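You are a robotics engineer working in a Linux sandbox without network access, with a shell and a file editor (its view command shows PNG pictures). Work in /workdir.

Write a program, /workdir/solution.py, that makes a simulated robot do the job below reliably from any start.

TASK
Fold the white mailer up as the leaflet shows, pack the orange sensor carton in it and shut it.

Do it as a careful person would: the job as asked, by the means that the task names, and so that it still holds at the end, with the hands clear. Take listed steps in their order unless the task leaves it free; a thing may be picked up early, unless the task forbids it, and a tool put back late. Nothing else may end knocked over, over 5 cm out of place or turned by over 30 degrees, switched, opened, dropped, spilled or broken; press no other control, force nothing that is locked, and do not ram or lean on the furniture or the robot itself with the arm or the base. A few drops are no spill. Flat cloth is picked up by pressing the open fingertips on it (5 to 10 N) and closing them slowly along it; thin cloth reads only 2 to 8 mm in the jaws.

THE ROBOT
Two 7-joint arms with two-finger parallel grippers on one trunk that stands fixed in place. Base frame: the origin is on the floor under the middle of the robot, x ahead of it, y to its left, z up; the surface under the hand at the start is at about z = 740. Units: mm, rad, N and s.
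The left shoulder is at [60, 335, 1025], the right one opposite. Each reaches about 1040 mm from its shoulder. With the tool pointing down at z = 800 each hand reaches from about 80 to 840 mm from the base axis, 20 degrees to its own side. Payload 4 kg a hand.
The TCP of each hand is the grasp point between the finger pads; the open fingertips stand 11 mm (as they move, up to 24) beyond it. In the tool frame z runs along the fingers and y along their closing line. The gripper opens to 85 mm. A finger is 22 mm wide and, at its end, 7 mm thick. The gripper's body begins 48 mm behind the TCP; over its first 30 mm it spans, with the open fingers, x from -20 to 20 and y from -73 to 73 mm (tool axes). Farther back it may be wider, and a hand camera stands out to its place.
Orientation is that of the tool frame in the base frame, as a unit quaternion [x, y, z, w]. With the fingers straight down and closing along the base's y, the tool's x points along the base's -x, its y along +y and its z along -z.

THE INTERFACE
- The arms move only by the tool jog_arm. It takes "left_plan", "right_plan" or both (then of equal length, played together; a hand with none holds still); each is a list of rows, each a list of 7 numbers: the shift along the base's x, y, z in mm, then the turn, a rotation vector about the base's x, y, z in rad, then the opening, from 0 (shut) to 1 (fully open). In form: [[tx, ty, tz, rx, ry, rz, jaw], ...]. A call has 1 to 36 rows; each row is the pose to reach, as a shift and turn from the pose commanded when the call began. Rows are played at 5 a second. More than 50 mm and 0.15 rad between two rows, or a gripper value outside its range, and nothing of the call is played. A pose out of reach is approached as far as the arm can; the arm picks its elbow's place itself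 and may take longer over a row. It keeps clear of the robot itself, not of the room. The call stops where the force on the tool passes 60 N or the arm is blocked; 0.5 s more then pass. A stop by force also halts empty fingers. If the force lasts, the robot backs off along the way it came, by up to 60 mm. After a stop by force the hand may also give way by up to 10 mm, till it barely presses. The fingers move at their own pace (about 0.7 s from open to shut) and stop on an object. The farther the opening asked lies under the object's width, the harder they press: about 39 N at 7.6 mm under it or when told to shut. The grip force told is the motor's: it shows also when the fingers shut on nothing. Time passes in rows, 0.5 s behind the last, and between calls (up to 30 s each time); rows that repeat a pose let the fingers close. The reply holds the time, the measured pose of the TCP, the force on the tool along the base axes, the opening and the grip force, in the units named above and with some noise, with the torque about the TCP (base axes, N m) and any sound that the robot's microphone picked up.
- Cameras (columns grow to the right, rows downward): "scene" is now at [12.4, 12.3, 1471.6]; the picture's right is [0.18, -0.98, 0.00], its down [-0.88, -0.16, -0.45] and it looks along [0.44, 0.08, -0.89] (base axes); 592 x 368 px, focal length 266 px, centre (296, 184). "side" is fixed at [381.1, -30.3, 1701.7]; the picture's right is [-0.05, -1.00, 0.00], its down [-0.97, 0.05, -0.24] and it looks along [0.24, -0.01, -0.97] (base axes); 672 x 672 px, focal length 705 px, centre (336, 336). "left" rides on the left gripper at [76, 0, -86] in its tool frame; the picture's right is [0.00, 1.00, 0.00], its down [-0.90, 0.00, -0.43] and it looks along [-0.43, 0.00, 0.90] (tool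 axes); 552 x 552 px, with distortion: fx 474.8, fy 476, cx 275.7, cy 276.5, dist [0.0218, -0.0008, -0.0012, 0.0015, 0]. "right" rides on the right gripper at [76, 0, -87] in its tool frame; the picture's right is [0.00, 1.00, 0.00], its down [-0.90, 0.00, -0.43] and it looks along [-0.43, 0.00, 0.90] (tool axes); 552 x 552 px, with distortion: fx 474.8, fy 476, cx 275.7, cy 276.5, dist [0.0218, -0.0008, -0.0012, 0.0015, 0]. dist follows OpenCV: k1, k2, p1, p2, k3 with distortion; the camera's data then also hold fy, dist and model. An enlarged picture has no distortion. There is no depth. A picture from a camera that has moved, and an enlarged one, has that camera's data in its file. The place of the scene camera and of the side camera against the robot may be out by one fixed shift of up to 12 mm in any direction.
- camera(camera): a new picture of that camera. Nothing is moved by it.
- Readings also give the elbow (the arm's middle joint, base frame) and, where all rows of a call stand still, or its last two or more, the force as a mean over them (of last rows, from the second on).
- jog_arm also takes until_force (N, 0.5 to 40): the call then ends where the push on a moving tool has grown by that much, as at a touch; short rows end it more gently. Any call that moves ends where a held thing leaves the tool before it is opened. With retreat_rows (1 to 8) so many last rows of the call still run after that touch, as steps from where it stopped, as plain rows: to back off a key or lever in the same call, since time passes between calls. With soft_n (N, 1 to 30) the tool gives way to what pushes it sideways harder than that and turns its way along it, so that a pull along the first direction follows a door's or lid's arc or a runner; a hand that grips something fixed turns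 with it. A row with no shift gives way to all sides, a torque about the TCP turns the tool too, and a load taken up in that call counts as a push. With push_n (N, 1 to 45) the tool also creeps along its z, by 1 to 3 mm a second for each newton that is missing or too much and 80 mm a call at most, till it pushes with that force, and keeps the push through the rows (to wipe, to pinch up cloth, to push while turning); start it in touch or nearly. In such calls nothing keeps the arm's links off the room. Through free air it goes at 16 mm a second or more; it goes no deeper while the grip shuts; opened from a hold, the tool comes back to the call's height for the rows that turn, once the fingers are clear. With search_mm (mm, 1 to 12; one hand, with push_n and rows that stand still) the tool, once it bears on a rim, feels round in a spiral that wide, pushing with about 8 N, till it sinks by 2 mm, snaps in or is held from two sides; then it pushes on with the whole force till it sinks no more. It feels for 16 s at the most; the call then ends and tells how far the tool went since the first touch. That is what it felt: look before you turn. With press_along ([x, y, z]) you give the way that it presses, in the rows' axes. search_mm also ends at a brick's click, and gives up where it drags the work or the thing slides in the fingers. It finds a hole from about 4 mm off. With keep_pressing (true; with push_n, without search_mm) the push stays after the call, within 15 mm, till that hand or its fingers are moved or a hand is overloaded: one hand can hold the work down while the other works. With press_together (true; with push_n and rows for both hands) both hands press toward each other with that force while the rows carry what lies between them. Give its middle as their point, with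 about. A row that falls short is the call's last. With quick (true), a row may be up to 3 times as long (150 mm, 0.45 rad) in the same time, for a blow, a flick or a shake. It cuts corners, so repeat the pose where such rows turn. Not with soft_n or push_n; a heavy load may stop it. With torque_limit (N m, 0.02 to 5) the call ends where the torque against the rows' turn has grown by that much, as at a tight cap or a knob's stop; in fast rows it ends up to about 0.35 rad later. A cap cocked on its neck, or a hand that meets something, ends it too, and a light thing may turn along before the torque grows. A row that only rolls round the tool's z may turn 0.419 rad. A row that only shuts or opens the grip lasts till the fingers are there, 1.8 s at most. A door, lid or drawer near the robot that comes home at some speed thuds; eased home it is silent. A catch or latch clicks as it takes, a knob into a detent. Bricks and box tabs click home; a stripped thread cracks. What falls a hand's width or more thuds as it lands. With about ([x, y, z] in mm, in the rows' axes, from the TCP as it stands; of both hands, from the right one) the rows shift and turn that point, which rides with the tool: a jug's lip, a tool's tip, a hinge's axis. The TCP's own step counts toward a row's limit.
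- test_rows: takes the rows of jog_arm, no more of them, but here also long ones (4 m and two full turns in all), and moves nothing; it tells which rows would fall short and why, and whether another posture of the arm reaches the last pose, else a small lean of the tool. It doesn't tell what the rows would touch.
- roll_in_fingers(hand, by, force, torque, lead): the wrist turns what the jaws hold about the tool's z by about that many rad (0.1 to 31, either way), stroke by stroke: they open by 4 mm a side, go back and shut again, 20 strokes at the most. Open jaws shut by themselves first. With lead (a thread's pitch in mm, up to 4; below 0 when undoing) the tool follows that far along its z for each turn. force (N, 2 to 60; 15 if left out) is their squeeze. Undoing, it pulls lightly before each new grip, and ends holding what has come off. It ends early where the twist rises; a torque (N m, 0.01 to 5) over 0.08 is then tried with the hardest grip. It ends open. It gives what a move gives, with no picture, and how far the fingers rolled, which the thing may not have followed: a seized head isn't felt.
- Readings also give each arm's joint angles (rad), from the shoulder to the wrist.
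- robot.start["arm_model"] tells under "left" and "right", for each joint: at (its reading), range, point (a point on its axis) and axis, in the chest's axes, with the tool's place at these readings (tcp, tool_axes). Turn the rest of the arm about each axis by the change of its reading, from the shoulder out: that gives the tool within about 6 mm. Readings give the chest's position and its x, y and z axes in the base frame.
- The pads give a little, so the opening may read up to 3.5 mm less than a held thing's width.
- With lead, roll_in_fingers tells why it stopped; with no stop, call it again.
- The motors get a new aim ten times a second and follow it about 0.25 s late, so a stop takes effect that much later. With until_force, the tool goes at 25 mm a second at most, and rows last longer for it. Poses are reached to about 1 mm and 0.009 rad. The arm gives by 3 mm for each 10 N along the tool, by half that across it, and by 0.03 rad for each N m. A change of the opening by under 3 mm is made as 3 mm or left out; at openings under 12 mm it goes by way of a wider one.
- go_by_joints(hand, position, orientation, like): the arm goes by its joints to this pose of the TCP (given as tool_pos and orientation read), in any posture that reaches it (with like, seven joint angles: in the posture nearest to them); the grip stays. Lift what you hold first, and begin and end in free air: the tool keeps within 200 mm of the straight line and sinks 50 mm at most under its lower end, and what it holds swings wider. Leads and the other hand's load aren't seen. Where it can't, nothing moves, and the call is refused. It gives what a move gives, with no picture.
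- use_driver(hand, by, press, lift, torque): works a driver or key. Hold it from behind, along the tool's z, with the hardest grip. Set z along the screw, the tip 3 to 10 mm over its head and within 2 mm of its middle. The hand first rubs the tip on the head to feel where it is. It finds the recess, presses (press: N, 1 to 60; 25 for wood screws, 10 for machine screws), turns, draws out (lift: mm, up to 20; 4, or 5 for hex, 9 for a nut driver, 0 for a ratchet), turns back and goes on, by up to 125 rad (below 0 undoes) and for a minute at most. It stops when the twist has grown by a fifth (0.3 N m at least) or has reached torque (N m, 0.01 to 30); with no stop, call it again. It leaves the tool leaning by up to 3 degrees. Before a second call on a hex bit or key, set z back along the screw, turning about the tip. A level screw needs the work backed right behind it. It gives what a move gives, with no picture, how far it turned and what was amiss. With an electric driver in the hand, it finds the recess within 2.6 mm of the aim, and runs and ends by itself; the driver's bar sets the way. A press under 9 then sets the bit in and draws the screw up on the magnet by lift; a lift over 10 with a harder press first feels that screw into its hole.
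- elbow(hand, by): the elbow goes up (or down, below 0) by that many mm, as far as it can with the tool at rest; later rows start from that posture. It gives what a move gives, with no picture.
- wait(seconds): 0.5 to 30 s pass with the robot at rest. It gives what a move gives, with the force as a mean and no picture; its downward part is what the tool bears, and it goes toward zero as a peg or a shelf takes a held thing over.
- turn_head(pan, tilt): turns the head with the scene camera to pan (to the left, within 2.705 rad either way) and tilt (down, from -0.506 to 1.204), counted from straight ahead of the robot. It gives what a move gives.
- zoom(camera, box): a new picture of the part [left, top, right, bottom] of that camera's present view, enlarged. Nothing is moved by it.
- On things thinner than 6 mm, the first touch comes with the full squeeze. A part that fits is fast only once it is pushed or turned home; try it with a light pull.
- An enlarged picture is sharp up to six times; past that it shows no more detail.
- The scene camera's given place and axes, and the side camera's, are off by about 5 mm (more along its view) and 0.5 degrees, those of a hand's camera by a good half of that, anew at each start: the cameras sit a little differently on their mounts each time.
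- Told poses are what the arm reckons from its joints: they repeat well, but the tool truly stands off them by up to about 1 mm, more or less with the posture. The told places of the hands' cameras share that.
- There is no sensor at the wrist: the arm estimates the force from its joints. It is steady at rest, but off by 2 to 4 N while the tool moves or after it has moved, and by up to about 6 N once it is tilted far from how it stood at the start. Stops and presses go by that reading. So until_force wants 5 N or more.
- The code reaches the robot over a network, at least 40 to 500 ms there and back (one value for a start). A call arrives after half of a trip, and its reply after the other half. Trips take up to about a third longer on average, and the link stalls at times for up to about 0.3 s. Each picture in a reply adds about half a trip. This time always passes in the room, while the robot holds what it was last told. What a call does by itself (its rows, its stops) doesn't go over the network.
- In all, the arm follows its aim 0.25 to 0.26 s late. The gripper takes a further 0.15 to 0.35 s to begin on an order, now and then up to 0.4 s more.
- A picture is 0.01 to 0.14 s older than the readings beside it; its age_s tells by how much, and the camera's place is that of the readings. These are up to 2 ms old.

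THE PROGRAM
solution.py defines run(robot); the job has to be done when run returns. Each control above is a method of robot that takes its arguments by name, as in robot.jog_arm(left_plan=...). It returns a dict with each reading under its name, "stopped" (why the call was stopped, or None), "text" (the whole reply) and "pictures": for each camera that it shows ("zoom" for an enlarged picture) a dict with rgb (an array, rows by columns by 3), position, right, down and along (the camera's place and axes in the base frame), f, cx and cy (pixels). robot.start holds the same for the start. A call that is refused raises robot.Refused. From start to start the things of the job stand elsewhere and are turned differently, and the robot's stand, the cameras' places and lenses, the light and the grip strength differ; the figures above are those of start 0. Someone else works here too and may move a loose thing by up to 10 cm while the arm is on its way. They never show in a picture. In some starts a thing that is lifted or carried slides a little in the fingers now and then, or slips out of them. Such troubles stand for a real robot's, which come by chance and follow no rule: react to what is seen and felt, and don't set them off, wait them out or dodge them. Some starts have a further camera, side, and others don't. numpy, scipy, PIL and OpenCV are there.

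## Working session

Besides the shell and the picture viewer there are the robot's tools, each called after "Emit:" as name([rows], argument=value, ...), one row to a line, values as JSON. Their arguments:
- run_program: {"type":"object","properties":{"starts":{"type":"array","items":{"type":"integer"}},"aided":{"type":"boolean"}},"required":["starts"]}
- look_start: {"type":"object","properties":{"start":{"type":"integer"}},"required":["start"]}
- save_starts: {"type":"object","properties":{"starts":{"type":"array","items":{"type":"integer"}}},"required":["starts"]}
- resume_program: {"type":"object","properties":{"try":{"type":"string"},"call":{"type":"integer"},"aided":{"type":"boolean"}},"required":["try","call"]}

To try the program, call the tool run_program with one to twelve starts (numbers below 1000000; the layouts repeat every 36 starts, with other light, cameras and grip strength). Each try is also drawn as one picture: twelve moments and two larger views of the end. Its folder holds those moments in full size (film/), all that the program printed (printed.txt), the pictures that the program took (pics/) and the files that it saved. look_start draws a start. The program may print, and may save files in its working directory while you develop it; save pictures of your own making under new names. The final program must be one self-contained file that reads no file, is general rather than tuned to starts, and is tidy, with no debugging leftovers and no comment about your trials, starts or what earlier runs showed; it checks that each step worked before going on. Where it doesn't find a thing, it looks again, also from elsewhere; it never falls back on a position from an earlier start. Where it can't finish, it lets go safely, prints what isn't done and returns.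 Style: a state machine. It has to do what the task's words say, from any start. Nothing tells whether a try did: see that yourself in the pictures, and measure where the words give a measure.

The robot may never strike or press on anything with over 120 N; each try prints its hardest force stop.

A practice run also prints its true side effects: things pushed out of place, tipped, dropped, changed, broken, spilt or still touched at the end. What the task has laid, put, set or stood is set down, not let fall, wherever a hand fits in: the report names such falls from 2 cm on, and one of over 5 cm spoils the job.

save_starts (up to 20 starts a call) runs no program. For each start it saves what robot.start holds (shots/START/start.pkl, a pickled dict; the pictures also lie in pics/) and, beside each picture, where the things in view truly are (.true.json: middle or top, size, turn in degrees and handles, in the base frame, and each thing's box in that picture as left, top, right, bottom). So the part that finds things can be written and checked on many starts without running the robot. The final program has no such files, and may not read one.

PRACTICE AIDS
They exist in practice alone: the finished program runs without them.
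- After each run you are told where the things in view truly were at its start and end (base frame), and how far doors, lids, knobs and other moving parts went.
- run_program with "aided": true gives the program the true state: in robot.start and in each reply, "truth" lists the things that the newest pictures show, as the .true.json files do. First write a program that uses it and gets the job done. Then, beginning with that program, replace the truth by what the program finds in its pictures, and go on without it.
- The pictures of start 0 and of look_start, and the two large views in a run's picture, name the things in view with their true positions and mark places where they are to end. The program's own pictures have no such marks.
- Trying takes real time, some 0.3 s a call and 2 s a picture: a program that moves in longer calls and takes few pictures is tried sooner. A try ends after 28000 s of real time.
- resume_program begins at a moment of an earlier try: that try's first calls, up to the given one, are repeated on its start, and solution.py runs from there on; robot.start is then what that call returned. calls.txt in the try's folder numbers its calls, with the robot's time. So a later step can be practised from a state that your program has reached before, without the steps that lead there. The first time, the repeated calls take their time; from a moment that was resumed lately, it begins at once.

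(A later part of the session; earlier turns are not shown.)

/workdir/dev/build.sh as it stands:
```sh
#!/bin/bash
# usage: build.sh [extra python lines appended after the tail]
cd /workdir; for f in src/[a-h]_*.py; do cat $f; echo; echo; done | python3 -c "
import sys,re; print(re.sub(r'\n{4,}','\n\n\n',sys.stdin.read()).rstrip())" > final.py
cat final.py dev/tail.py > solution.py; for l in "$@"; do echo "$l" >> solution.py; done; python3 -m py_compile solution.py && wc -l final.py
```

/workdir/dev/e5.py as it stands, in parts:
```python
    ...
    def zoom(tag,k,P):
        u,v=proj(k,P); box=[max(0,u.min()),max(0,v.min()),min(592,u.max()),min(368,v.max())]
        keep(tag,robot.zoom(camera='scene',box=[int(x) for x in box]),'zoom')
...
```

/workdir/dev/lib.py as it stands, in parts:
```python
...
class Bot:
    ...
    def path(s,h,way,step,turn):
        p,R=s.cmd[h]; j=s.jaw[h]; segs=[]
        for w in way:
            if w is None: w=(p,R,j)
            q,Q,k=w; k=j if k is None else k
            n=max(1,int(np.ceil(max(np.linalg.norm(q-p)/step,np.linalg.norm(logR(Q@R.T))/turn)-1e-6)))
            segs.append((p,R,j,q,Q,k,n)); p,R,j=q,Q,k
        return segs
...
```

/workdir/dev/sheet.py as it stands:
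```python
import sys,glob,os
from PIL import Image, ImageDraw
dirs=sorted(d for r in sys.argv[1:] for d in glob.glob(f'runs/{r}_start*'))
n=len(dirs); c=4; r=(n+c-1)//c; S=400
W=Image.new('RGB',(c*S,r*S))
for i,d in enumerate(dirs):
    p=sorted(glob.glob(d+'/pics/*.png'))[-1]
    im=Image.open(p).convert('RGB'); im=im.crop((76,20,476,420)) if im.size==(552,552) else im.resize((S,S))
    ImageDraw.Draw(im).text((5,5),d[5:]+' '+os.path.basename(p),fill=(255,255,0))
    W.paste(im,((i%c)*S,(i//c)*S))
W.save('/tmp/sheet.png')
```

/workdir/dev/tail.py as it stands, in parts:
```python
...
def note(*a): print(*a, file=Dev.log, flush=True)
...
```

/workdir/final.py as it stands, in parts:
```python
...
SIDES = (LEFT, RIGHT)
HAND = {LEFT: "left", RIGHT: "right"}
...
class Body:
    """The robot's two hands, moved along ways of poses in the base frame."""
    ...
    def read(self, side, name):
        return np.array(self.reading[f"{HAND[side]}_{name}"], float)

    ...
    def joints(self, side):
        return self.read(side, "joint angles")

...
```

```bash
cd /workdir && python3 dev/sheet.py 079 && python3 - <<'E'
from PIL import Image, ImageDraw
import glob,os
ps=[p for p in sorted(glob.glob('runs/079_start218/pics/*zoom.png')) if 35<int(os.path.basename(p)[:3])<135]
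W=Image.new('RGB',(5*320,((len(ps)+4)//5)*200))
for i,p in enumerate(ps):
    im=Image.open(p).convert('RGB').resize((320,200)); ImageDraw.Draw(im).text((3,3),os.path.basename(p),fill=(255,255,0)); W.paste(im,((i%5)*320,(i//5)*200))
W.save('/tmp/v.png')
E
sed -n 30,115p runs/079_start218/calls.txt | tr '\n' ';' | sed 's/ s jog_arm//g'; cat src/g_plan.py
```

```text
30 52.1;31 54.4;32 56.9;33 57.1 s zoom;34 57.5 s zoom;35 62.5;36 62.8 s zoom;37 64.5;38 65.7;39 65.9 s zoom;40 72.0;41 73.9;42 79.8;43 80.1 s zoom;44 80.5 s zoom;45 85.4;46 85.6 s zoom;47 87.3;48 88.6;49 88.8 s zoom;50 94.9;51 96.6;52 102.9;53 103.2 s zoom;54 103.6 s zoom;55 108.5;56 108.7 s zoom;57 110.4;58 111.7;59 111.8 s zoom;60 117.1;61 118.8;62 124.4;63 124.8 s zoom;64 125.2 s zoom;65 130.3;66 130.5 s zoom;67 132.1;68 133.4;69 133.6 s zoom;70 139.1;71 140.8;72 147.2;73 147.4 s zoom;74 147.8 s zoom;75 152.7;76 152.9 s zoom;77 154.6;78 155.9;79 156.1 s zoom;80 162.5;81 164.0;82 165.1;83 166.4;84 167.5;85 168.4;86 169.5;87 170.4;88 174.5;89 180.2 s wait;90 181.7;91 183.4;92 189.0;93 189.2 s zoom;94 190.5 s zoom;95 196.5;96 196.7 s zoom;97 199.1;98 200.7;99 202.3;100 203.5;101 204.8;102 206.4;103 207.5;104 208.4;105 213.1;106 214.7;107 216.0;108 217.1;109 218.7;110 220.3;111 221.6;112 225.5;113 225.7 s zoom;114 226.9 s zoom;115 233.5;# ---------------------------------------------------------------- planning

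AMPLE = 20.0  # mm of room that are enough
PIVOT = vec(0, 55, 0)  # the point about which the blank sweeps the least of the table
FOOTPRINT = RIM_PLACE[RIM_CUT][::3]
WALLS_UP = {"front": 90, "back": 90}
FLOOR_CORNERS = vec(*[(x, y, 0) for x in (-88, 88) for y in (-52, 52)])


def carton_balls(carton):
    middles = [(x, 0, carton.size[2] - 22) for x in (-36, -18, 0, 18, 36)]
    return np.c_[carton.frame.to_base(middles), np.full(5, 26)]


def footprint(bends):
    """The rim points that lie low while the mailer is bent like this, in its frame."""
    points = Mailer(Frame(0, 0, 0), bends).place(RIM_PANEL, RIM_PLACE)[::3] - EZ * TABLE_Z
    return points[points[:, 2] < 70]


class Planner:
    """Chooses places on the table, and stances, that the arms can serve."""

    def __init__(self, arms, table):
        self.arms, self.table = arms, table
        self.posture = {s: arms[s].follow(rest_pose(s), vec(0, 0.3, 0, 1.7, 0, 1.2, 0)) for s in SIDES}

    def trace(self, side, poses):
        """For each pose in turn, the room that the arm has, and its balls; ends where the arm can't follow."""
        arm, joints, solve = self.arms[side], self.posture[side], self.arms[side].reach
        for pose in poses:
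            joints, solve = solve(pose, joints), arm.follow
            if joints is None:
                yield -np.inf, hand_balls(pose)
                return
            balls = arm.balls(joints, pose)
            yield min(arm.slack(pose) + 8, 140 * arm.margin(joints), self.table.room(balls) + 10), balls

    def rate(self, frame, stance):
        """The least room that the stance has, and all the balls that it fills."""
        rooms, balls = zip(*self.trace(stance.side, [stance.pose(frame, *key) for key in stance.keys]))
        return min(rooms), balls

    def pair(self, frame, workers, holders):
        """The room, worker and holder of the first pair that has ample room, or else of the best one."""
        rated, best = {}, (-np.inf, None, None)
        for worker in workers:
            work_room, work_balls = self.rate(frame, worker)
            for number, holder in enumerate(holders):
                if holder.side == worker.side or work_room <= best[0]:
                    continue
                if number not in rated:
                    rated[number] = self.rate(frame, holder)
                hold_room, hold_balls = rated[number]
                support = self.table.inside[self.table.cells(fingertips(holder.pose(frame, 0)))].min()
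                gap = min(ball_gap(balls, hold_balls[-1]) for balls in work_balls)
                room = min(work_room, hold_room, 2 * support - 10, gap + 12)
                if room >= AMPLE:
                    return room, worker, holder
                best = max(best, (room, worker, holder), key=lambda entry: entry[0])
        return best

    def lies_well(self, frame, points):
        """The room of a mailer with this footprint: clear of other things, and with its floor on the table."""
        table = self.table
        return min(table.from_things[table.cells(frame.to_base(points))].min(),
                   table.inside[table.cells(frame.to_base(FLOOR_CORNERS))].min() + 20)

    @staticmethod
    def first_ample(frames, rooms):
        """The first frame at which all rooms are ample, or else the best of them."""
        best = (-np.inf, None)
        for frame in frames:
            least = np.inf
            for room in rooms:
                least = min(least, room(frame))
                if least <= best[0]:
                    break
            else:
                best = (least, frame)
                if least >= AMPLE:
                    break
        if best[0] < 0:
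            raise Setback("there is no room on the table to fold the mailer")
        return best[1]

    def viewpoint(self, side, point, camera, aside, height):
        """A pose from which a hand's camera looks down on this point of the table."""
        choices = [Pose(point + camera * aside + EZ * height - EX * back, axes(-EZ, camera), FULL_OPENING)
                   for back in range(0, 300, 20)]
        return max(choices, key=lambda pose: min(self.arms[side].slack(pose), self.table.room(hand_balls(pose)), 30))

    def wall_station(self):
        """Where the front and back walls are raised: with the lid away from the robot, or as nearly so as fits."""
        places = [(x, y, turn) for x in range(370, 480, 15) for y in range(-120, 121, 20) for turn in range(-60, 61, 15)]
        places.sort(key=lambda p: abs(p[0] - 430) + 0.4 * abs(p[1] + 20) + 3 * abs(p[2]))
        behind = np.r_[footprint({}), [(x, 280, 0) for x in (-30, 0, 30)]]
        choices = [swing_stances(), push_stances(1), push_stances(-1), lift_stances("tuck"), lift_stances("front")]
        return self.first_ample((Frame(x, y, rad(turn - 90)) for x, y, turn in places),
                                [lambda frame: self.lies_well(frame, behind)]
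                                + [lambda frame, choice=choice: self.pair(frame, *choice)[0] for choice in choices])

    def side_station(self, near):
        """Where the rest is done: square in front of the robot, so that both hands can come from the sides."""
        frames = [Frame(x, y, rad(turn - 90))
                  for x in range(400, 480, 15) for y in range(-120, 101, 20) for turn in (0, -8, 8)]
        frames.sort(key=lambda frame: (abs(deg(frame.yaw) + 90) > 1,
                                       min(frame.offset(near), 40) * 3 + frame.offset(Frame(430, -20, rad(-90)))))
        points = footprint(WALLS_UP)
        stances = [stance for side in SIDES for stance in side_stances(side)]
        return self.first_ample(frames, [lambda frame: self.lies_well(frame, points)]
                                + [lambda frame, stance=stance: self.rate(frame, stance)[0] for stance in stances])

    def slides(self, mailer, goal, carton=None):
        """For each way round that is worth trying, the frames through which to slide the mailer to the goal."""
        start, table, points = mailer.frame, self.table, footprint(mailer.bends)
        a, b = start.to_base(PIVOT), goal.to_base(PIVOT)
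        shares = np.linspace(0, 1, 21)[:, None]
        short, found = wrap(goal.yaw - start.yaw), []
        for turn in [short] + [short - np.sign(short) * 2 * np.pi] * int(abs(short) > 2.2):
            best = (np.inf, None)
            for timing in ((0, 1), (0.25, 0.75), (0, 0.5), (0.5, 1)):
                yaws = start.yaw + turn * np.interp(shares[:, 0], timing, (0, 1))
                turns = np.array([rot(EZ * yaw) for yaw in yaws])
                around = np.einsum("tij,nj->tni", turns, points - PIVOT)
                for detour in table_grid((-120, -120), (121, 121), 30).reshape(-1, 3) * (1, 1, 0):
                    pivots = a + (b - a) * shares + detour * np.interp(shares, (0, 0.3, 0.7, 1), (0, 1, 1, 0))
                    swept = around + pivots[:, None]
                    room = np.minimum(table.from_things[table.cells(swept)], swept[..., 0] - 130).min(1)
                    room = np.minimum(room, table.inside[table.cells(pivots)] - 70)
                    if carton is not None:
                        apart = np.linalg.norm(swept[:, :, None, :2] - carton_balls(carton)[::2, :2], axis=3)
                        room = np.minimum(room, apart.min((1, 2)) - 20)
                    length = np.linalg.norm(np.diff(pivots, axis=0), axis=1).sum() + 60 * abs(turn) + 20 * timing[0]
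                    cost = length + (np.maximum(25 - room, 0) ** 2).sum() + np.maximum(pivots[:, 0] - 540, 0).sum() / 8
                    if cost < best[0]:
                        best = (cost, [Frame(*o[:2], yaw) for o, yaw in zip(pivots - turns @ PIVOT, yaws)])
            found.append(best)
        return [frames for cost, frames in sorted(found, key=lambda entry: entry[0])
                if cost < min(entry[0] for entry in found) + 400]

    def steering(self, mailer, flaps, goal, carton=None):
        """The flap, stance and frames with which one hand brings the mailer farthest toward the goal."""
        best = ((-1, 0), None)
        for frames in self.slides(mailer, goal, carton):
            for name in flaps:
                for stance in (pincher(name, side, camera) for side in SIDES for camera in (1, -1)):
                    poses = [stance.pose(frames[0], *key) for key in stance.keys]
                    poses += [stance.pose(frame, 0, 20) for frame in frames[1:]]
                    rooms = np.minimum.accumulate([room for room, _ in self.trace(stance.side, poses)])
                    count = (rooms > 5).sum()
                    merit = (count, rooms[count - 1])
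                    if count > len(stance.keys) and merit > best[0]:
                        best = (merit, (name, stance, frames[:count - len(stance.keys) + 1]))
        return best[1]

    def first_flap(self, mailer, goal):
        """The flap to raise first, to have something to steer the blank by."""
        def merit(name):
            steering = self.steering(mailer, [name], goal)
            room = self.pair(mailer.frame, *lift_stances(name))[0]
            return (-np.inf, 0) if steering is None else (min(room, AMPLE), len(steering[2]))

        return max(("front", "tuck"), key=merit)

    def busy_area(self, mailer, flap, wall_station, side_station):
        """For each cell of the table, how far it is from where the mailer and the hands will pass low."""
        table = self.table
        busy = np.zeros(table.inside.shape, np.uint8)
        first = self.steering(mailer, [flap], wall_station)
        slides = [Mailer(frame) for frame in (first[2] if first else []) + [mailer.frame, wall_station]]
        slides += [Mailer(frame, WALLS_UP) for frame in self.slides(Mailer(wall_station, WALLS_UP), side_station)[0]]
        for slid in slides:
            busy[table.cells(slid.cloud())] = 1
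        busy = cv2.morphologyEx(busy, cv2.MORPH_CLOSE, np.ones((9, 9), np.uint8))
        stances = [(mailer.frame, self.pair(mailer.frame, *lift_stances(flap))[1])]
        stances += [(wall_station, lifter(name, LEFT)) for name in ("front", "tuck")]
        stances += [(side_station, stance) for side in SIDES for stance in side_stances(side)]
        for frame, stance in stances:
            for ball in np.concatenate([hand_balls(stance.pose(frame, *key)) for key in stance.keys] if stance else [[]]):
                above = max(ball[2] - TABLE_Z - CARTON[2] - 4, 0)
                if above < ball[3]:
                    radius = np.sqrt(ball[3] ** 2 - above ** 2) / table.CELL
                    cv2.circle(busy, np.int32(table.cells(ball))[::-1], int(radius), 1, -1)
        return table.distance(busy > 0)

    def parked_room(self, carton, from_busy):
        table = self.table
        rim = vec(*[(x, y, 0) for x in np.linspace(-0.5, 0.5, 5) for y in (-0.5, 0.5)]) * carton.size
        cells = table.cells(carton.frame.to_base(rim))
        return min(from_busy[cells].min(), table.from_things[cells].min(), table.inside[cells].min() + 5)

    def grasp(self, cartons, sides=SIDES):
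        """The room, side and camera direction with which one hand best takes the carton through these places."""
        def room(side, camera):
            poses = [grasp_pose(carton, camera, rise, 70) for carton in cartons for rise in (0, 70)]
            return min(room for room, _ in self.trace(side, poses))

        return max(((min(room(side, camera), 2 * AMPLE), side, camera) for side in sides for camera in (1, -1)),
                   key=lambda entry: entry[0])

    def parking(self, carton, from_busy):
        """A place for the carton that is out of the way, and not farther off than need be."""
        _, side, _ = self.grasp([carton])
        spots = table_grid((220, -520), (800, 560), 12).reshape(-1, 3)
        spots = spots[np.minimum(from_busy, self.table.inside)[self.table.cells(spots)] > 20]
        places = [carton._replace(frame=Frame(x, y, carton.frame.yaw + turn))
                  for x, y, _ in spots for turn in rad(np.arange(-90, 90, 15))]
        places = [place for place in places if self.arms[side].slack(grasp_pose(place, 1, 70)) > 12]
        places.sort(key=lambda place: 0.01 * place.frame.offset(carton.frame) - min(self.parked_room(place, from_busy), 25))
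        for place in places:
            if self.grasp([place])[0] > 15 and self.grasp([carton, place], [side])[0] > 5:
                return place
        raise Setback("there is no place for the carton out of the way")
```

View /tmp/v.png

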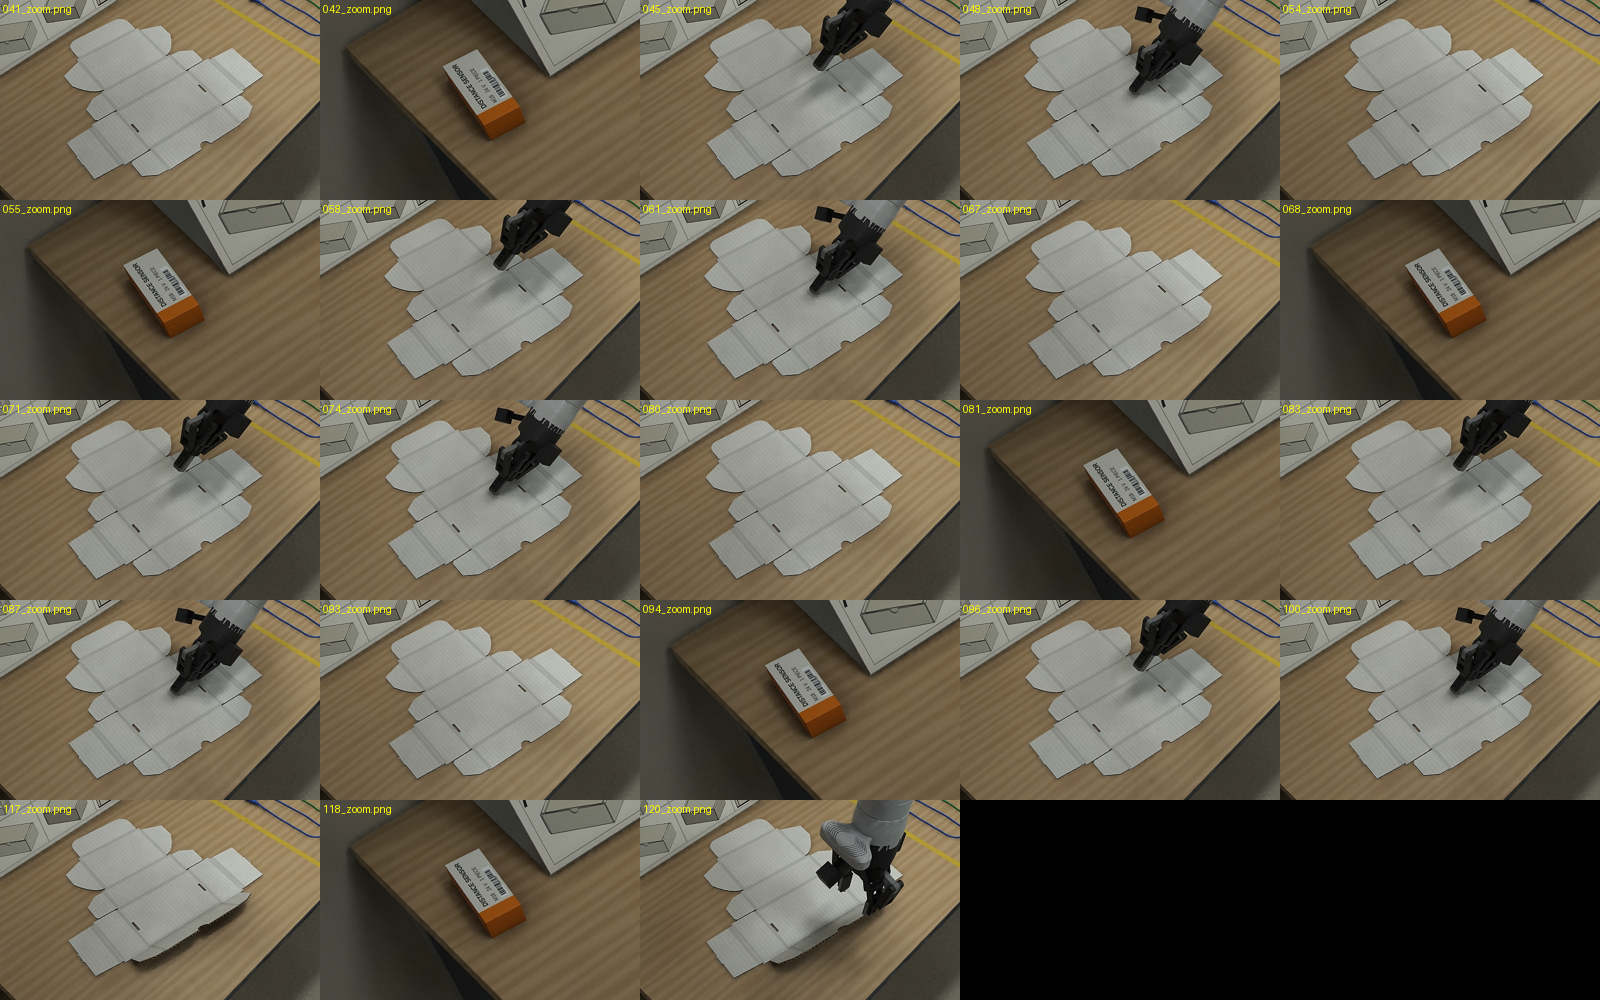

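```bash
cd /workdir && sed -n 1,148p src/c_arm.py; sed -n 200,330p src/c_arm.py; cat dev/tail.py | head -90
```

```text
# ---------------------------------------------------------------- the arms

FINGER_BALLS, TIP_BALLS = [7, 8, 9, 12, 13, 14], [7, 12]


def hand_balls(pose):
    """Balls (x, y, z, radius) that cover a hand with its camera and wrist."""
    half, tip = pose.jaw / 2, tip_length(pose.jaw)
    balls = [(0, 0, -85, 42), (0, 0, -125, 44), (0, 0, -165, 46), (0, 0, -205, 50),
             (81, 0, -100, 33), (55, 0, -100, 26), (-40, 0, -102, 30)]
    for s in SIDES:
        balls += [(0, s * (half + 4), tip - 8, 12), (0, s * (half + 6), tip - 26, 14),
                  (0, s * (half * 0.8 + 22), tip - 48, 18), (0, s * 50, -58, 26), (60, s * 24, -155, 31)]
    balls = np.array(balls, float)
    return np.c_[balls[:, :3] @ pose.axes.T + pose.at, balls[:, 3]]


def ball_gap(a, b):
    return (np.linalg.norm(a[:, None, :3] - b[:, :3], axis=2) - a[:, None, 3] - b[:, 3]).min(initial=np.inf)


def fingertips(pose):
    return pose.at + vec(*[(0, s * (pose.jaw / 2 + 4), tip_length(pose.jaw)) for s in SIDES]) @ pose.axes.T


def over_table(balls):
    return (balls[:, 2] - balls[:, 3]).min() - TABLE_Z


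class Arm:
    """The kinematics of one arm."""

    def __init__(self, model, chest, chest_axes):
        self.zero = np.array(model["at"])
        self.limits = np.array(model["range"])
        self.points = np.array(model["point"]) @ chest_axes + chest
        self.joint_axes = unit(model["axis"]) @ chest_axes
        self.tcp = np.array(model["tcp"]) @ chest_axes + chest
        tool_axes = np.array(model["tool_axes"]) @ chest_axes
        self.tool_axes = axes(tool_axes[2], tool_axes[0])
        self.span = np.linalg.norm(np.diff(self.points[1::2], axis=0), axis=1).sum()
        self.hand_length = np.linalg.norm(self.tcp - self.points[5])

    def forward(self, joints):
        """The tool's place and axes, and a point and the axis of each joint."""
        turn, shift = np.eye(3), np.zeros(3)
        points, joint_axes = np.empty((2, 7, 3))
        for i, angle in enumerate(joints - self.zero):
            points[i], joint_axes[i] = turn @ self.points[i] + shift, turn @ self.joint_axes[i]
            turn = turn @ rot(self.joint_axes[i] * angle)
            shift = points[i] - turn @ self.points[i]
        return turn @ self.tcp + shift, turn @ self.tool_axes, points, joint_axes

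    def follow(self, pose, joints):
        """The joints that the arm comes to from these for the pose, or None."""
        if self.slack(pose) < 0:
            return None
        low, high = self.limits.T
        for i in range(40):
            at, tool_axes, points, joint_axes = self.forward(joints)
            error = np.r_[(pose.at - at) / 300, cv2.Rodrigues(pose.axes @ tool_axes.T)[0].ravel()]
            if np.abs(error).max() < 1e-3 and i > 8:
                break
            jacobian = np.r_[np.cross(joint_axes, at - points).T / 300, joint_axes.T]
            inverse = jacobian.T @ np.linalg.inv(jacobian @ jacobian.T + 1e-3 * np.eye(6))
            off_limits = -0.3 * ((2 * joints - low - high) / (high - low)) ** 7
            step = inverse @ error + (np.eye(7) - inverse @ jacobian) @ off_limits
            joints = np.clip(joints + step * min(1, 0.4 / (np.abs(step).max() + 1e-9)), low, high)
        return joints if np.abs(error).max() < 5e-3 else None

    def reach(self, pose, joints):
        """Like follow, but the wrist may roll the other way round."""
        found = [self.follow(pose, np.r_[joints[:6], roll]) for roll in (joints[6], 0, -1.8, 1.8)]
        return min((q for q in found if q is not None), default=None,
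                   key=lambda q: 0.3 * np.abs(q - joints)[:6].sum() - 5 * min(self.margin(q), 0.4))

    def slack(self, pose):
        """How far the wrist is from being too near to the shoulder, or too far from it."""
        distance = np.linalg.norm(pose.at - pose.axes[:, 2] * self.hand_length - self.points[1])
        return min(distance - 0.35 * self.span, self.span - 3 - distance)

    def margin(self, joints):
        return np.minimum(joints - self.limits[:, 0], self.limits[:, 1] - joints).min()

    def balls(self, joints, pose):
        """Balls that cover the arm and its hand."""
        points = self.forward(joints)[2]
        links = np.r_[np.linspace(points[1], points[3], 12), np.linspace(points[3], points[5], 10)]
        return np.r_[np.c_[links, np.full(len(links), 58)], hand_balls(pose)]


def between(a, b, share):
    return Pose(a.at + (b.at - a.at) * share, rot(rotvec(b.axes @ a.axes.T) * share) @ a.axes, b.jaw)


def raised(pose, by):
    return pose._replace(at=pose.at + EZ * by)


def rest_pose(side):
    return Pose(vec(420, -side * 400, TABLE_Z + 300), axes(-EZ, EX), 30)


class Body:
    """The robot's two hands, moved along ways of poses in the base frame."""

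    def __init__(self, robot):
        self.robot, self.reading, self.clicks = robot, robot.start, 0
        chest = np.array(robot.start["chest position"]), np.array(robot.start["chest axes"])
        self.arms = {s: Arm(robot.start["arm_model"][HAND[s]], *chest) for s in SIDES}
        self.aim = {s: self.pose(s) for s in SIDES}

    def call(self, control, **arguments):
        try:
            reply = getattr(self.robot, control)(**arguments)
        except self.robot.Refused as refusal:
            raise Setback(f"{control} was refused: {refusal}")
        if "left_tool_pos" in reply:
            self.reading = reply
        self.clicks += "click" in reply["text"]
        return reply

    def read(self, side, name):
        return np.array(self.reading[f"{HAND[side]}_{name}"], float)

    def pose(self, side):
        return Pose(self.read(side, "tool_pos"), Rotation.from_quat(self.read(side, "orientation")).as_matrix(),
                    self.width(side))

    def width(self, side):
        return float(self.read(side, "gripper_width"))

    def holds(self, side):
        return self.width(side) > self.aim[side].jaw + 1.5 and self.read(side, "grip_force") > 5

    def joints(self, side):
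        return self.read(side, "joint angles")

    def balls(self, side):
        return self.arms[side].balls(self.joints(side), self.pose(side))

    def settle(self, side):
        """Takes the hand's measured pose as the one that it was last told."""
        self.aim[side] = self.pose(side)._replace(jaw=self.aim[side].jaw)

    def wait(self, seconds):
        self.call("wait", seconds=seconds)

        return played

    def bear_down(self, side, force):
        """The hand presses down, and keeps doing so until it is moved again."""
        self.go(side, [self.aim[side]] * 3, push_n=force, keep_pressing=True, press_along=[0, 0, -1])
        self.settle(side)

    def route(self, side, goal, room, low):
        """A way to the goal that leaves the hand some room; a low one goes round things rather than over them."""
        arm, start, joints = self.arms[side], self.aim[side], self.joints(side)
        end = arm.reach(goal, joints)
        if end is None:
            raise OutOfReach("a pose is out of reach")
        shares = np.arange(1, 9) / 8
        turns = [arm.forward(joints + (end - joints) * share)[1] for share in shares[:-1]] + [goal.axes]
        wanted = min(25, room(hand_balls(start)), room(hand_balls(goal))) - 3
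        top, best = max(start.at[2], goal.at[2]), (-np.inf, None)
        across = unit(np.cross(EZ, goal.at - start.at) + 1e-6)
        detours = [(start, goal)]
        if low:
            detours += [[pose._replace(at=pose.at + across * s * shift) for pose in (start, goal)]
                        for shift in range(30, 181, 30) for s in SIDES]
        detours += [[raised(pose, top + rise - pose.at[2]) for pose in (start, goal)] for rise in (0, 50, 100, 160)]
        for a, b in detours:
            way = [Pose(a.at + (b.at - a.at) * share, turn, goal.jaw) for share, turn in zip(shares, turns)]
            way = [a] * (a is not start) + way + [goal] * (b is not goal)
            checks = [between(p, q, share) for p, q in zip([start] + way, way) for share in (0.33, 0.67, 1)]
            least = min(room(hand_balls(pose)) if arm.slack(pose) > 0 else -999 for pose in checks)
            if least >= wanted:
                return way
            best = max(best, (least, way), key=lambda entry: entry[0])
        return best[1]

    def travel(self, goals, room, low=False):
        """Takes hands through free air to their goals; room tells how far a hand's balls are from things."""
        ways = {}
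        for side, goal in goals.items():
            self.settle(side)
            other = self.balls(-side)
            ways[side] = self.route(side, goal, lambda balls: min(room(balls), ball_gap(balls, other)), low)
        self.go_both(ways, step=48, turn=0.145)
        for side in goals:
            self.settle(side)




# ================= development tail (not part of the final program)
import pickle, time as _time
np.set_printoptions(precision=1, suppress=True, linewidth=170)
NAMES = {"front wall": "front", "back wall": "back", "lid": "lid", "tuck flap": "tuck"}
for _s, _w in HAND.items():
    NAMES |= {f"{_w} {a}": (b, _s) for a, b in (("front ear", "front ear"), ("back ear", "back ear"), ("outer wall", "outer"), ("wall top", "ridge"), ("inner wall", "inner"), ("lid wing", "wing"))}
def short(n): return n[:2] if isinstance(n, str) else "LR"[n[1] > 0] + "".join(w[0] for w in n[0].split())
def show(m, names=None):
    return "@%.0f,%.0f,%.1f " % (*m.frame.place[:2], deg(wrap(m.frame.yaw))) + " ".join(f"{short(n)}={v:.0f}" for n, v in m.bends.items() if (abs(v) > 1.5 if names is None else n in names))
class Dev:
    T = {}; log = None; job = None; fresh = []; state = ""; calls = 0; truth_looks = True
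def note(*a): print(*a, file=Dev.log, flush=True)
def true_mailer():
    m = Dev.T["white mailer"]; bends = {NAMES[n]: t["now"] for n, t in Dev.T.items() if n in NAMES}
    rough = Mailer(Frame(*m["centre"][:2], rad(m["yaw"])), bends)
    return rough
def take(reply):
    t = reply.get("truth")
    if t:
        t = t.get("things", []) if isinstance(t, dict) else t
        Dev.fresh = [x["name"].replace("white mailer ", "") for x in t]
        for x in t: Dev.T[x["name"].replace("white mailer ", "")] = x
_call = Body.call
def call(self, control, **kw):
    r = _call(self, control, **kw); take(r); Dev.calls += 1
    if control in ("jog_arm", "wait", "go_by_joints"):
        F = lambda s: HAND[s][0].upper() + "(%.0f %.0f %.0f|%.1f g%.0f)" % (*self.read(s, "ft_force"), self.width(s), self.read(s, "grip_force"))
        moved = [s for s in SIDES if HAND[s] + "_plan" in kw]
        j = Dev.job; tip = ""
        if j and j.mailer:
            for s in moved:
                p = self.pose(s); tip += " %s%s m%.2f/J%d" % (HAND[s][0], np.round(j.mailer.frame.from_base(p.at + p.axes[:, 2] * tip_length(p.jaw))).astype(int), self.arms[s].margin(self.joints(s)), 1 + np.minimum(self.joints(s) - self.arms[s].limits[:, 0], self.arms[s].limits[:, 1] - self.joints(s)).argmin())
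        extra = [l for l in r["text"].split("\n") if l and not l.startswith(("stops so", "clock", "left_", "right_", "chest", "head", "left joints", "right joints"))]
        note(f"  {Dev.calls} {r['clock']:.0f}", F(LEFT), F(RIGHT), tip, (show(true_mailer()) + " t%.0f" % Dev.T["white mailer"]["tilt"]) if Dev.T else "", [e[:110] for e in extra] or "")
    return r
Body.call = call
def record(kind, view, **more):
    p = dict(view.camera.picture); p["rgb"] = cv2.imencode(".png", p["rgb"])[1]
    b = Dev.job.body
    with open("looks.pkl", "ab") as f:
        pickle.dump(dict(kind=kind, pic=p, fix=view.fix, mount=view.camera.mount, balls=view.balls, hand="dist" in p, q={s: b.joints(s) for s in SIDES}, T=dict(Dev.T), fresh=Dev.fresh, state=Dev.state, call=Dev.calls, **more), f)
_cinit = Camera.__init__
def cinit(self, picture, fix=np.zeros(6), mount=np.eye(3)): _cinit(self, picture, fix, mount); self.fix = fix
Camera.__init__ = cinit
_vinit = View.__init__
def vinit(self, camera, balls):
    _vinit(self, camera, balls); self.balls = balls; self.fix = camera.fix; Dev.views.append(self)
Dev.views = []
View.__init__ = vinit
def watched(kind, method):
    def look(self, expected, other, *more):
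        Dev.views = []; t0 = _time.process_time(); prior = dict(place=expected.frame.place, bends=dict(expected.bends), hinges=other if kind == "glance" else dict(other)); Dev.shares = []
        try:
            m = method(self, expected, other, *more); info = ("hand " if more and more[0] else "") + "share " + ",".join("%.2f" % s for s in Dev.shares[-3:]) + " views %d cpu %.1f" % (len(Dev.views), _time.process_time() - t0)
            if Dev.T:
                t = true_mailer(); bad = {short(n): (round(m[n]), round(t[n])) for n in PANELS if abs(m[n] - t[n]) > 6}
                note("  " + kind, "err %.1f,%.1f,%.1f" % (*t.frame.from_base(m.frame.origin)[:2], deg(wrap(m.frame.yaw - t.frame.yaw))), str(bad).replace("'", "").replace(" ", ""), info)
            else: note("  " + kind, show(m), info)
            return m
        except Setback:
            note("  " + kind, "FAILED", Dev.shares); raise
        finally:
            for v in Dev.views: record(kind, v, **prior)
    return look
_fit_bends = fit_bends
def fit_bends(*a, **k):
    m, s = _fit_bends(*a, **k); Dev.shares.append(round(float(s), 2)); return m, s
_fit_carton = fit_carton
def fit_carton(view, m, near):
    c, q = _fit_carton(view, m, near); t = Dev.T.get("orange sensor carton", {})
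    if Dev.state[:4] in ("SURV", "PARK", "PACK") or q < 0.8 or Dev.last_state[:4] in ("PACK", "PARK"):
        record("carton", view, place=m.frame.place, bends=dict(m.bends), last=near); note("  CARTON", c.frame.place[:2], round(deg(c.frame.yaw)), c.size[1], "q %.2f" % q, t.get("centre"), t.get("yaw"))
    return c, q
Eyes.mailer, Eyes.glance = watched("mailer", Eyes.mailer), watched("glance", Eyes.glance)
_fit_mounts = fit_mounts
def fit_mounts(*a):
    r = _fit_mounts(*a); note("  mounts share %.2f" % r[3]); return r
Dev.last_state = ""
_init, _enter = Job.__init__, Job.enter
def init(self, robot):
    Dev.log = open("log.txt", "w"); Dev.job = self; take(robot.start); _init(self, robot)
    if robot.start["clock"] > 0: resume(self)
def resume(job):
    R = min(RESUME, key=lambda r: abs(r["clock"] - job.body.reading["clock"])); Dev.calls = R["call"]; eyes = job.eyes; eyes.fixes["scene"] = np.array(R["fix"]); eyes.hand = R.get("hand", LEFT); eyes.fixes[eyes.hand] = np.array(R.get("hand_fix", np.zeros(6))); job.body.clicks = R.get("clicks", 0); job.locked = [RIGHT, LEFT][:job.body.clicks]
    eyes.wide = Camera(job.body.call("camera", camera="scene")["pictures"]["scene"]); v = eyes.view(eyes.TABLE)
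    job.mailer = Mailer(Frame(*R["place"]), R["bends"]); job.carton = Carton(Frame(*R["carton"]), CARTON); job.packed = R["packed"]
    job.planner = Planner(job.body.arms, Table(v, job.mailer, job.carton)); job.stations = [Frame(*p) for p in R["stations"]]
    job.first_flap = R["flap"]; job.from_busy = job.planner.busy_area(Mailer(job.stations[0]), job.first_flap, *job.stations); job.hands_out = False
```

```bash
cd /workdir && sed -n 90,140p dev/tail.py; cat > dev/short.py <<'E'
_call2 = Body.call
def call2(self, control, **kw):
    q0 = {s: self.joints(s) for s in SIDES}; a0 = dict(self.aim)
    r = _call2(self, control, **kw)
    if "short by" in r["text"]:
        note("SHORT", r["text"][:700])
        for s in SIDES:
            if HAND[s] + "_plan" in kw:
                np.set_printoptions(precision=2)
                note(HAND[s], "q0", q0[s], "q1", self.joints(s), "limits", self.arms[s].limits.T, "rows", len(kw[HAND[s] + "_plan"]), "last", np.array(kw[HAND[s] + "_plan"][-1]), "from", a0[s].at, "elbow", self.read(s, "elbow"))
                pickle.dump(dict(side=s, q0=q0[s], q1=self.joints(s), aim=tuple(a0[s]), plan=kw[HAND[s] + "_plan"], other=self.joints(-s), text=r["text"]), open("short.pkl", "ab"))
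    return r
Body.call = call2
E
dev/build.sh "$(cat dev/short.py)" 'MOST_TRIES=2' 'STOP="STEER"'
```

```text
    job.first_flap = R["flap"]; job.from_busy = job.planner.busy_area(Mailer(job.stations[0]), job.first_flap, *job.stations); job.hands_out = False
    if R.get("inspect"): job.unsure = {}
def enter(self, state, part):
    main = state not in (State.WITHDRAW, State.INSPECT)
    if main:
        Dev.state = Dev.last_state = state.name + "".join(f" {p}" for p in part)
        if self.stations: note("RESUME", dict(call=Dev.calls, fix=self.eyes.fixes["scene"].round(5).tolist(), hand=self.eyes.hand, hand_fix=self.eyes.fixes[self.eyes.hand].round(5).tolist(), clicks=self.body.clicks, place=self.mailer.frame.place.round(4).tolist(), bends={n: round(float(v), 1) for n, v in self.mailer.bends.items() if v}, carton=self.carton.frame.place.round(3).tolist(), packed=bool(self.packed), stations=[f.place.round(4).tolist() for f in self.stations], flap=self.first_flap))
        if STOP and Dev.state.startswith(STOP): raise SystemExit
    else: Dev.state = state.name
    note(f"== {Dev.calls} {self.body.reading['clock']:.0f}", Dev.state)
    try: _enter(self, state, part)
    except Setback as e: note("SETBACK", e); raise
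    if state is State.SURVEY: note("stations", [f.place for f in self.stations], self.first_flap, *[self.eyes.fixes[k] * ([1] * 3 + [1000] * 3) for k in ("scene", self.eyes.hand)])
    if state is State.INSPECT: note("-> ", Dev.last_state, show(self.mailer), "packed" * bool(self.packed))
Job.__init__, Job.enter = init, enter
_run = run
def run(robot):
    try: _run(robot)
    except SystemExit: pass
    print("t=%.0f" % Dev.job.body.reading["clock"], Dev.last_state, {k[0].name + str(k[1]): v for k, v in Dev.job.tries.items() if v > 1}, show(true_mailer()) if Dev.T else "")
STOP = RESUME = None
def also_by_hand():
    _inspect = Job.inspect
    def inspect(self):
        if self.tries[State.INSPECT, ()] == 1 and Dev.last_state in ("CREASE -1", "RAISE_SIDE -1", "BEND_FLAPS"):
            side = self.eyes.hand
            self.travel(side, self.planner.viewpoint(side, self.mailer.frame.origin, -side * EY, 170, 250))
            with suppress(Setback): self.eyes.mailer(self.mailer, self.unsure, side, 0.3, {})
            self.withdraw()
        _inspect(self)
    Job.inspect = inspect
1932 final.py
```

Emit:
run_program(starts=[218], aided=true)

```text
start 218: the program ran to its end; ended at 98 s after 54 calls; force stops 0; side effects: none; picture: runs/080_start218/film.png
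truly, at the start (base frame, mm): white mailer middle [578.0, -102.0, 741.0], turned -55.0 degrees; orange sensor carton middle [385.0, -15.0, 754.0], turned -9.0 degrees; white mailer inside top [582.0, -100.0, 743.0], turned -55.0 degrees; white mailer right front ear middle [576.0, -235.0, 741.0], turned to -0.0 degrees (shut 90.0, open 0.0); white mailer right inner wall middle [679.0, -248.0, 741.0], turned to -0.0 degrees (shut 90.0, open 0.0); white mailer right wall top middle [662.0, -223.0, 741.0], turned to -0.0 degrees (shut 90.0, open 0.0); white mailer left inner wall middle [477.0, 43.0, 741.0], turned to -0.0 degrees (shut 90.0, open 0.0); white mailer right outer wall middle [645.0, -198.0, 741.0], turned to -0.0 degrees (shut 90.0, open 0.0); white mailer front wall middle [514.0, -147.0, 741.0], turned to 0.0 degrees (shut 90.0, open 0.0); white mailer left wall top middle [494.0, 18.0, 741.0], turned to -0.0 degrees (shut 90.0, open 0.0); white mailer left back ear middle [581.0, 30.0, 741.0], turned to 0.0 degrees (shut 90.0, open 0.0); white mailer left lid wing middle [652.0, 67.0, 741.0], turned to 0.0 degrees (shut 90.0, open 0.0); white mailer left outer wall middle [512.0, -7.0, 741.0], turned to -0.0 degrees (shut 90.0, open 0.0); white mailer left front ear middle [453.0, -59.0, 741.0], turned to -0.0 degrees (shut 90.0, open 0.0); white mailer right back ear middle [703.0, -146.0, 741.0], turned to 0.0 degrees (shut 90.0, open 0.0); white mailer back wall middle [643.0, -57.0, 741.0], turned to -0.0 degrees (shut 90.0, open 0.0)
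truly, at the end (base frame, mm): white mailer middle [580.0, -103.0, 742.0], turned -55.0 degrees; orange sensor carton middle [616.0, 309.0, 754.0], turned 37.0 degrees; white mailer inside top [583.0, -101.0, 743.0], turned -55.0 degrees; white mailer right front ear middle [579.0, -236.0, 742.0], turned to 0.0 degrees (shut 90.0, open 0.0); white mailer front wall middle [516.0, -149.0, 742.0], turned to 0.0 degrees (shut 90.0, open 0.0); white mailer right wall top middle [665.0, -223.0, 742.0], turned to -0.0 degrees (shut 90.0, open 0.0); white mailer right inner wall middle [682.0, -248.0, 742.0], turned to -0.0 degrees (shut 90.0, open 0.0); white mailer right outer wall middle [647.0, -198.0, 742.0], turned to 0.1 degrees (shut 90.0, open 0.0)
truly, parts that move: white mailer right front ear turns from 90 (shut) to 0 (open) degrees: -0 at the start, -0 to -0 on the way, 0 at the end; white mailer right inner wall turns from 90 (shut) to 0 (open) degrees: -0 at the start, -0 to -0 on the way, -0 at the end; white mailer right wall top turns from 90 (shut) to 0 (open) degrees: -0 at the start, -0 to -0 on the way, -0 at the end; white mailer left inner wall turns from 90 (shut) to 0 (open) degrees: -0 at the start, -0 to -0 on the way, -0 at the end; white mailer right outer wall turns from 90 (shut) to 0 (open) degrees: -0 at the start, -0 to 0.1 on the way, 0.1 at the end; white mailer front wall turns from 90 (shut) to 0 (open) degrees: 0 at the start, 0 to 0 on the way, 0 at the end; white mailer left wall top turns from 90 (shut) to 0 (open) degrees: -0 at the start, -0 to -0 on the way, -0 at the end; white mailer left back ear turns from 90 (shut) to 0 (open) degrees: 0 at the start, 0 to 0 on the way, 0 at the end
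Setback while trying to lift a flap: a pose was out of reach
Setback while trying to lift a flap: a pose was out of reach
Not done: lift a flap; slide the mailer into reach; raise the back wall; crease a wall till it stands; fold the ears in; raise a side wall; roll a side wall over into its slot; pack the carton; bend the wings and the tuck flap; shut the lid
t=97 LIFT front {"LIFT('front',)": 3} @580,-103,-55.0
```

```bash
cd /workdir && grep -v "^RESUME" runs/080_start218/log.txt | sed -n '/LIFT/,$p' | cut -c1-420 | head -48; grep -n "def lift_stances" -B32 -A10 src/f_stance.py
```

```text
== 34 54 LIFT front
  35 60 L(-1 0 -2|30.4 g0) R(2 -0 0|0.0 g32)  r[27 24 74] m0.43/J6 @578,-102,-55.0  t0 
  glance err 0.0,-0.3,-0.0 {} share 0.99 views 1 cpu 0.1
  37 62 L(-1 0 -2|30.4 g0) R(1 0 -1|0.0 g32)  r[29 24  7] m0.52/J6 @578,-102,-55.0  t0 
  38 63 L(-1 0 -1|30.4 g0) R(-6 -4 23|0.0 g31)  r[28 25  5] m0.52/J6 @579,-102,-55.0  t0 
  glance err -0.4,-0.8,0.1 {} share 0.99 views 1 cpu 0.1
  40 68 L(-2 1 -1|0.0 g30) R(-9 -6 33|0.0 g32)  l[  10 -114   76] m0.66/J6 @579,-102,-55.0  t0 ['left hand out of reach, approached as far as the arm can: row 22 (row 22: the arm would meet the other arm; sh']
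SHORT clock: 68.4
left_tool_pos: [490.7, -175.9, 840.6]
left_orientation: [-0.335, 0.942, 0.001, 0.001]
left_ft_force: [-2.3, 0.7, -1.3]
left_ft_torque: [0.02, -0.34, 0.12]
left_gripper_width: 0.0
left_grip_force: 30.3
left_joint angles: [0.648, 1.134, -0.712, 0.791, 0.649, 1.381, 1.318]
left_elbow: [366.8, 106.0, 1205.9]
left hand out of reach, approached as far as the arm can: row 22 (row 22: the arm would meet the other arm; short by 21.0 mm and 0.07 rad)
right_tool_pos: [623.8, -124.0, 763.5]
right_orientation: [0.893, 0.286, -0.1, -0.332]
right_ft_force: [-8.9, -5.5, 32.8]
right_still pressing with: 35
right_ft_torque: [0.23, 0.67, 0.08]
right_gripper_width: 0.0
right_grip_force: 31.9
right_j
left q0 [-0.39  0.17 -0.24  1.7   0.05  1.28  0.14] q1 [ 0.65  1.13 -0.71  0.79  0.65  1.38  1.32] limits [[-3.05 -2.2  -3.05  0.03 -3.05 -2.04 -3.05]
 [ 3.05  2.2   3.05  2.53  3.05  2.04  3.05]] rows 22 last [  74.44 -595.45 -205.28   -0.01    0.     -2.53    0.  ] from [ 419.4  399.9 1039.5] elbow [ 366.8  106.  1205.9]
SETBACK a pose was out of reach
== 40 68 WITHDRAW
  41 70 L(-2 1 -1|0.0 g30) R(0 -1 -0|0.0 g32)  r[81 23 59] m0.32/J6 @579,-103,-55.0  t0 
  42 75 L(-0 -1 -1|30.1 g0) R(2 0 -3|30.1 g0)  l[-503  159  276] m0.76/J6 r[ 153 -301  277] m0.76/J6 @579,-103,-55.0  t0 
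== 42 75 INSPECT
  mailer err -0.8,-0.3,0.2 {} share 0.99 views 1 cpu 0.1
->  LIFT front @578,-102,-54.8  
== 44 75 LIFT front
  45 81 L(-1 -0 -0|30.1 g0) R(2 -1 -1|0.0 g34)  r[28 24 76] m0.43/J6 @579,-103,-55.0  t0 
  glance err -0.6,-0.3,0.2 {} share 0.99 views 1 cpu 0.1
  47 82 L(-1 -0 0|30.1 g0) R(1 -1 0|0.0 g34)  r[27 24  6] m0.52/J6 @579,-103,-55.0  t0 
  48 84 L(-1 -0 0|30.1 g0) R(-9 -5 26|0.0 g34)  r[28 24  5] m0.51/J6 @579,-103,-55.0  t0 
  glance err -0.5,0.3,0.3 {} share 0.99 views 1 cpu 0.1
  50 90 L(-3 -0 -1|0.0 g34) R(-10 -6 33|0.0 g34)  l[  11 -112   76] m0.65/J6 @580,-103,-55.0  t0 ['left hand out of reach, approached as far as the arm can: row 22 (row 22: the arm would meet the other arm; sh']
SHORT clock: 89.9
left_tool_pos: [494.3, -176.1, 840.7]
left_orientation: [-0.337, 0.941, 0.001, 0.001]
left_ft_force: [-2.7, -0.3, -1.1]
left_ft_torque: [0.02, -0.5, 0.08]
left_gripper_width: 0.0
left_grip_force: 33.5
129-
130-
131-def wall_roller(side):
132-    """Fingers that take a side wall between them; x and z are the inner pad's, and a lean lowers the outer one."""
133-    def pose(frame, x, z, opening=62, lean=0, jaw=None):
134-        return frame.tool((side * x, -12, z), inward(side, 90 - lean), -EY, opening, pad=-side * EX, jaw=jaw)
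135-
136-    return Stance(side, pose, [(160, 135, 62, 25), (160, 70, 62, 25), (56, 26, 38)])
137-
138-
139-def on_tuck(lid, tuck, radius):
140-    """Where a fingertip is that touches the outside of the tuck flap, with the back wall upright."""
141-    return vec(0, 51.5 - 99.6 * sind(lid) - radius * sind(lid + tuck) + 5 * cosd(lid + tuck),
142-               53 + 99.6 * cosd(lid) + radius * cosd(lid + tuck) + 5 * sind(lid + tuck))
143-
144-
145-def tuck_bender(side):
146-    """The shut fingers' tips, upright."""
147-    def pose(frame, y, z):
148-        return frame.tool((0, y, z), -EZ, side * EX)
149-
150-    return Stance(side, pose, [(90, 235), (15, 145)])
151-
152-
153-def lid_shutter(side):
154-    """Upright open fingers: the front one guides the tuck flap, the rear one presses the lid; y is the front pad's."""
155-    def pose(frame, y, z, opening=62):
156-        return frame.tool((0, y, z), -EZ, side * EX, opening, pad=-EY)
157-
158-    return Stance(side, pose, [(60, 190), (-56, 53, 70)])
159-
160-
161:def lift_stances(name):
162-    """The lifters and holders among which to choose for the front wall or the tuck flap."""
163-    point = {"front": (28, 24), "tuck": (0, 140)}[name]
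164-    return ([lifter(name, side, camera) for camera in (1, -1) for side in SIDES],
165-            [stance for side in SIDES for stance in leaning_holders(point, side)])
166-
167-
168-def swing_stances():
169-    return [lid_swinger(side) for side in SIDES], [flap_holder(side) for side in SIDES]
170-
171-
```

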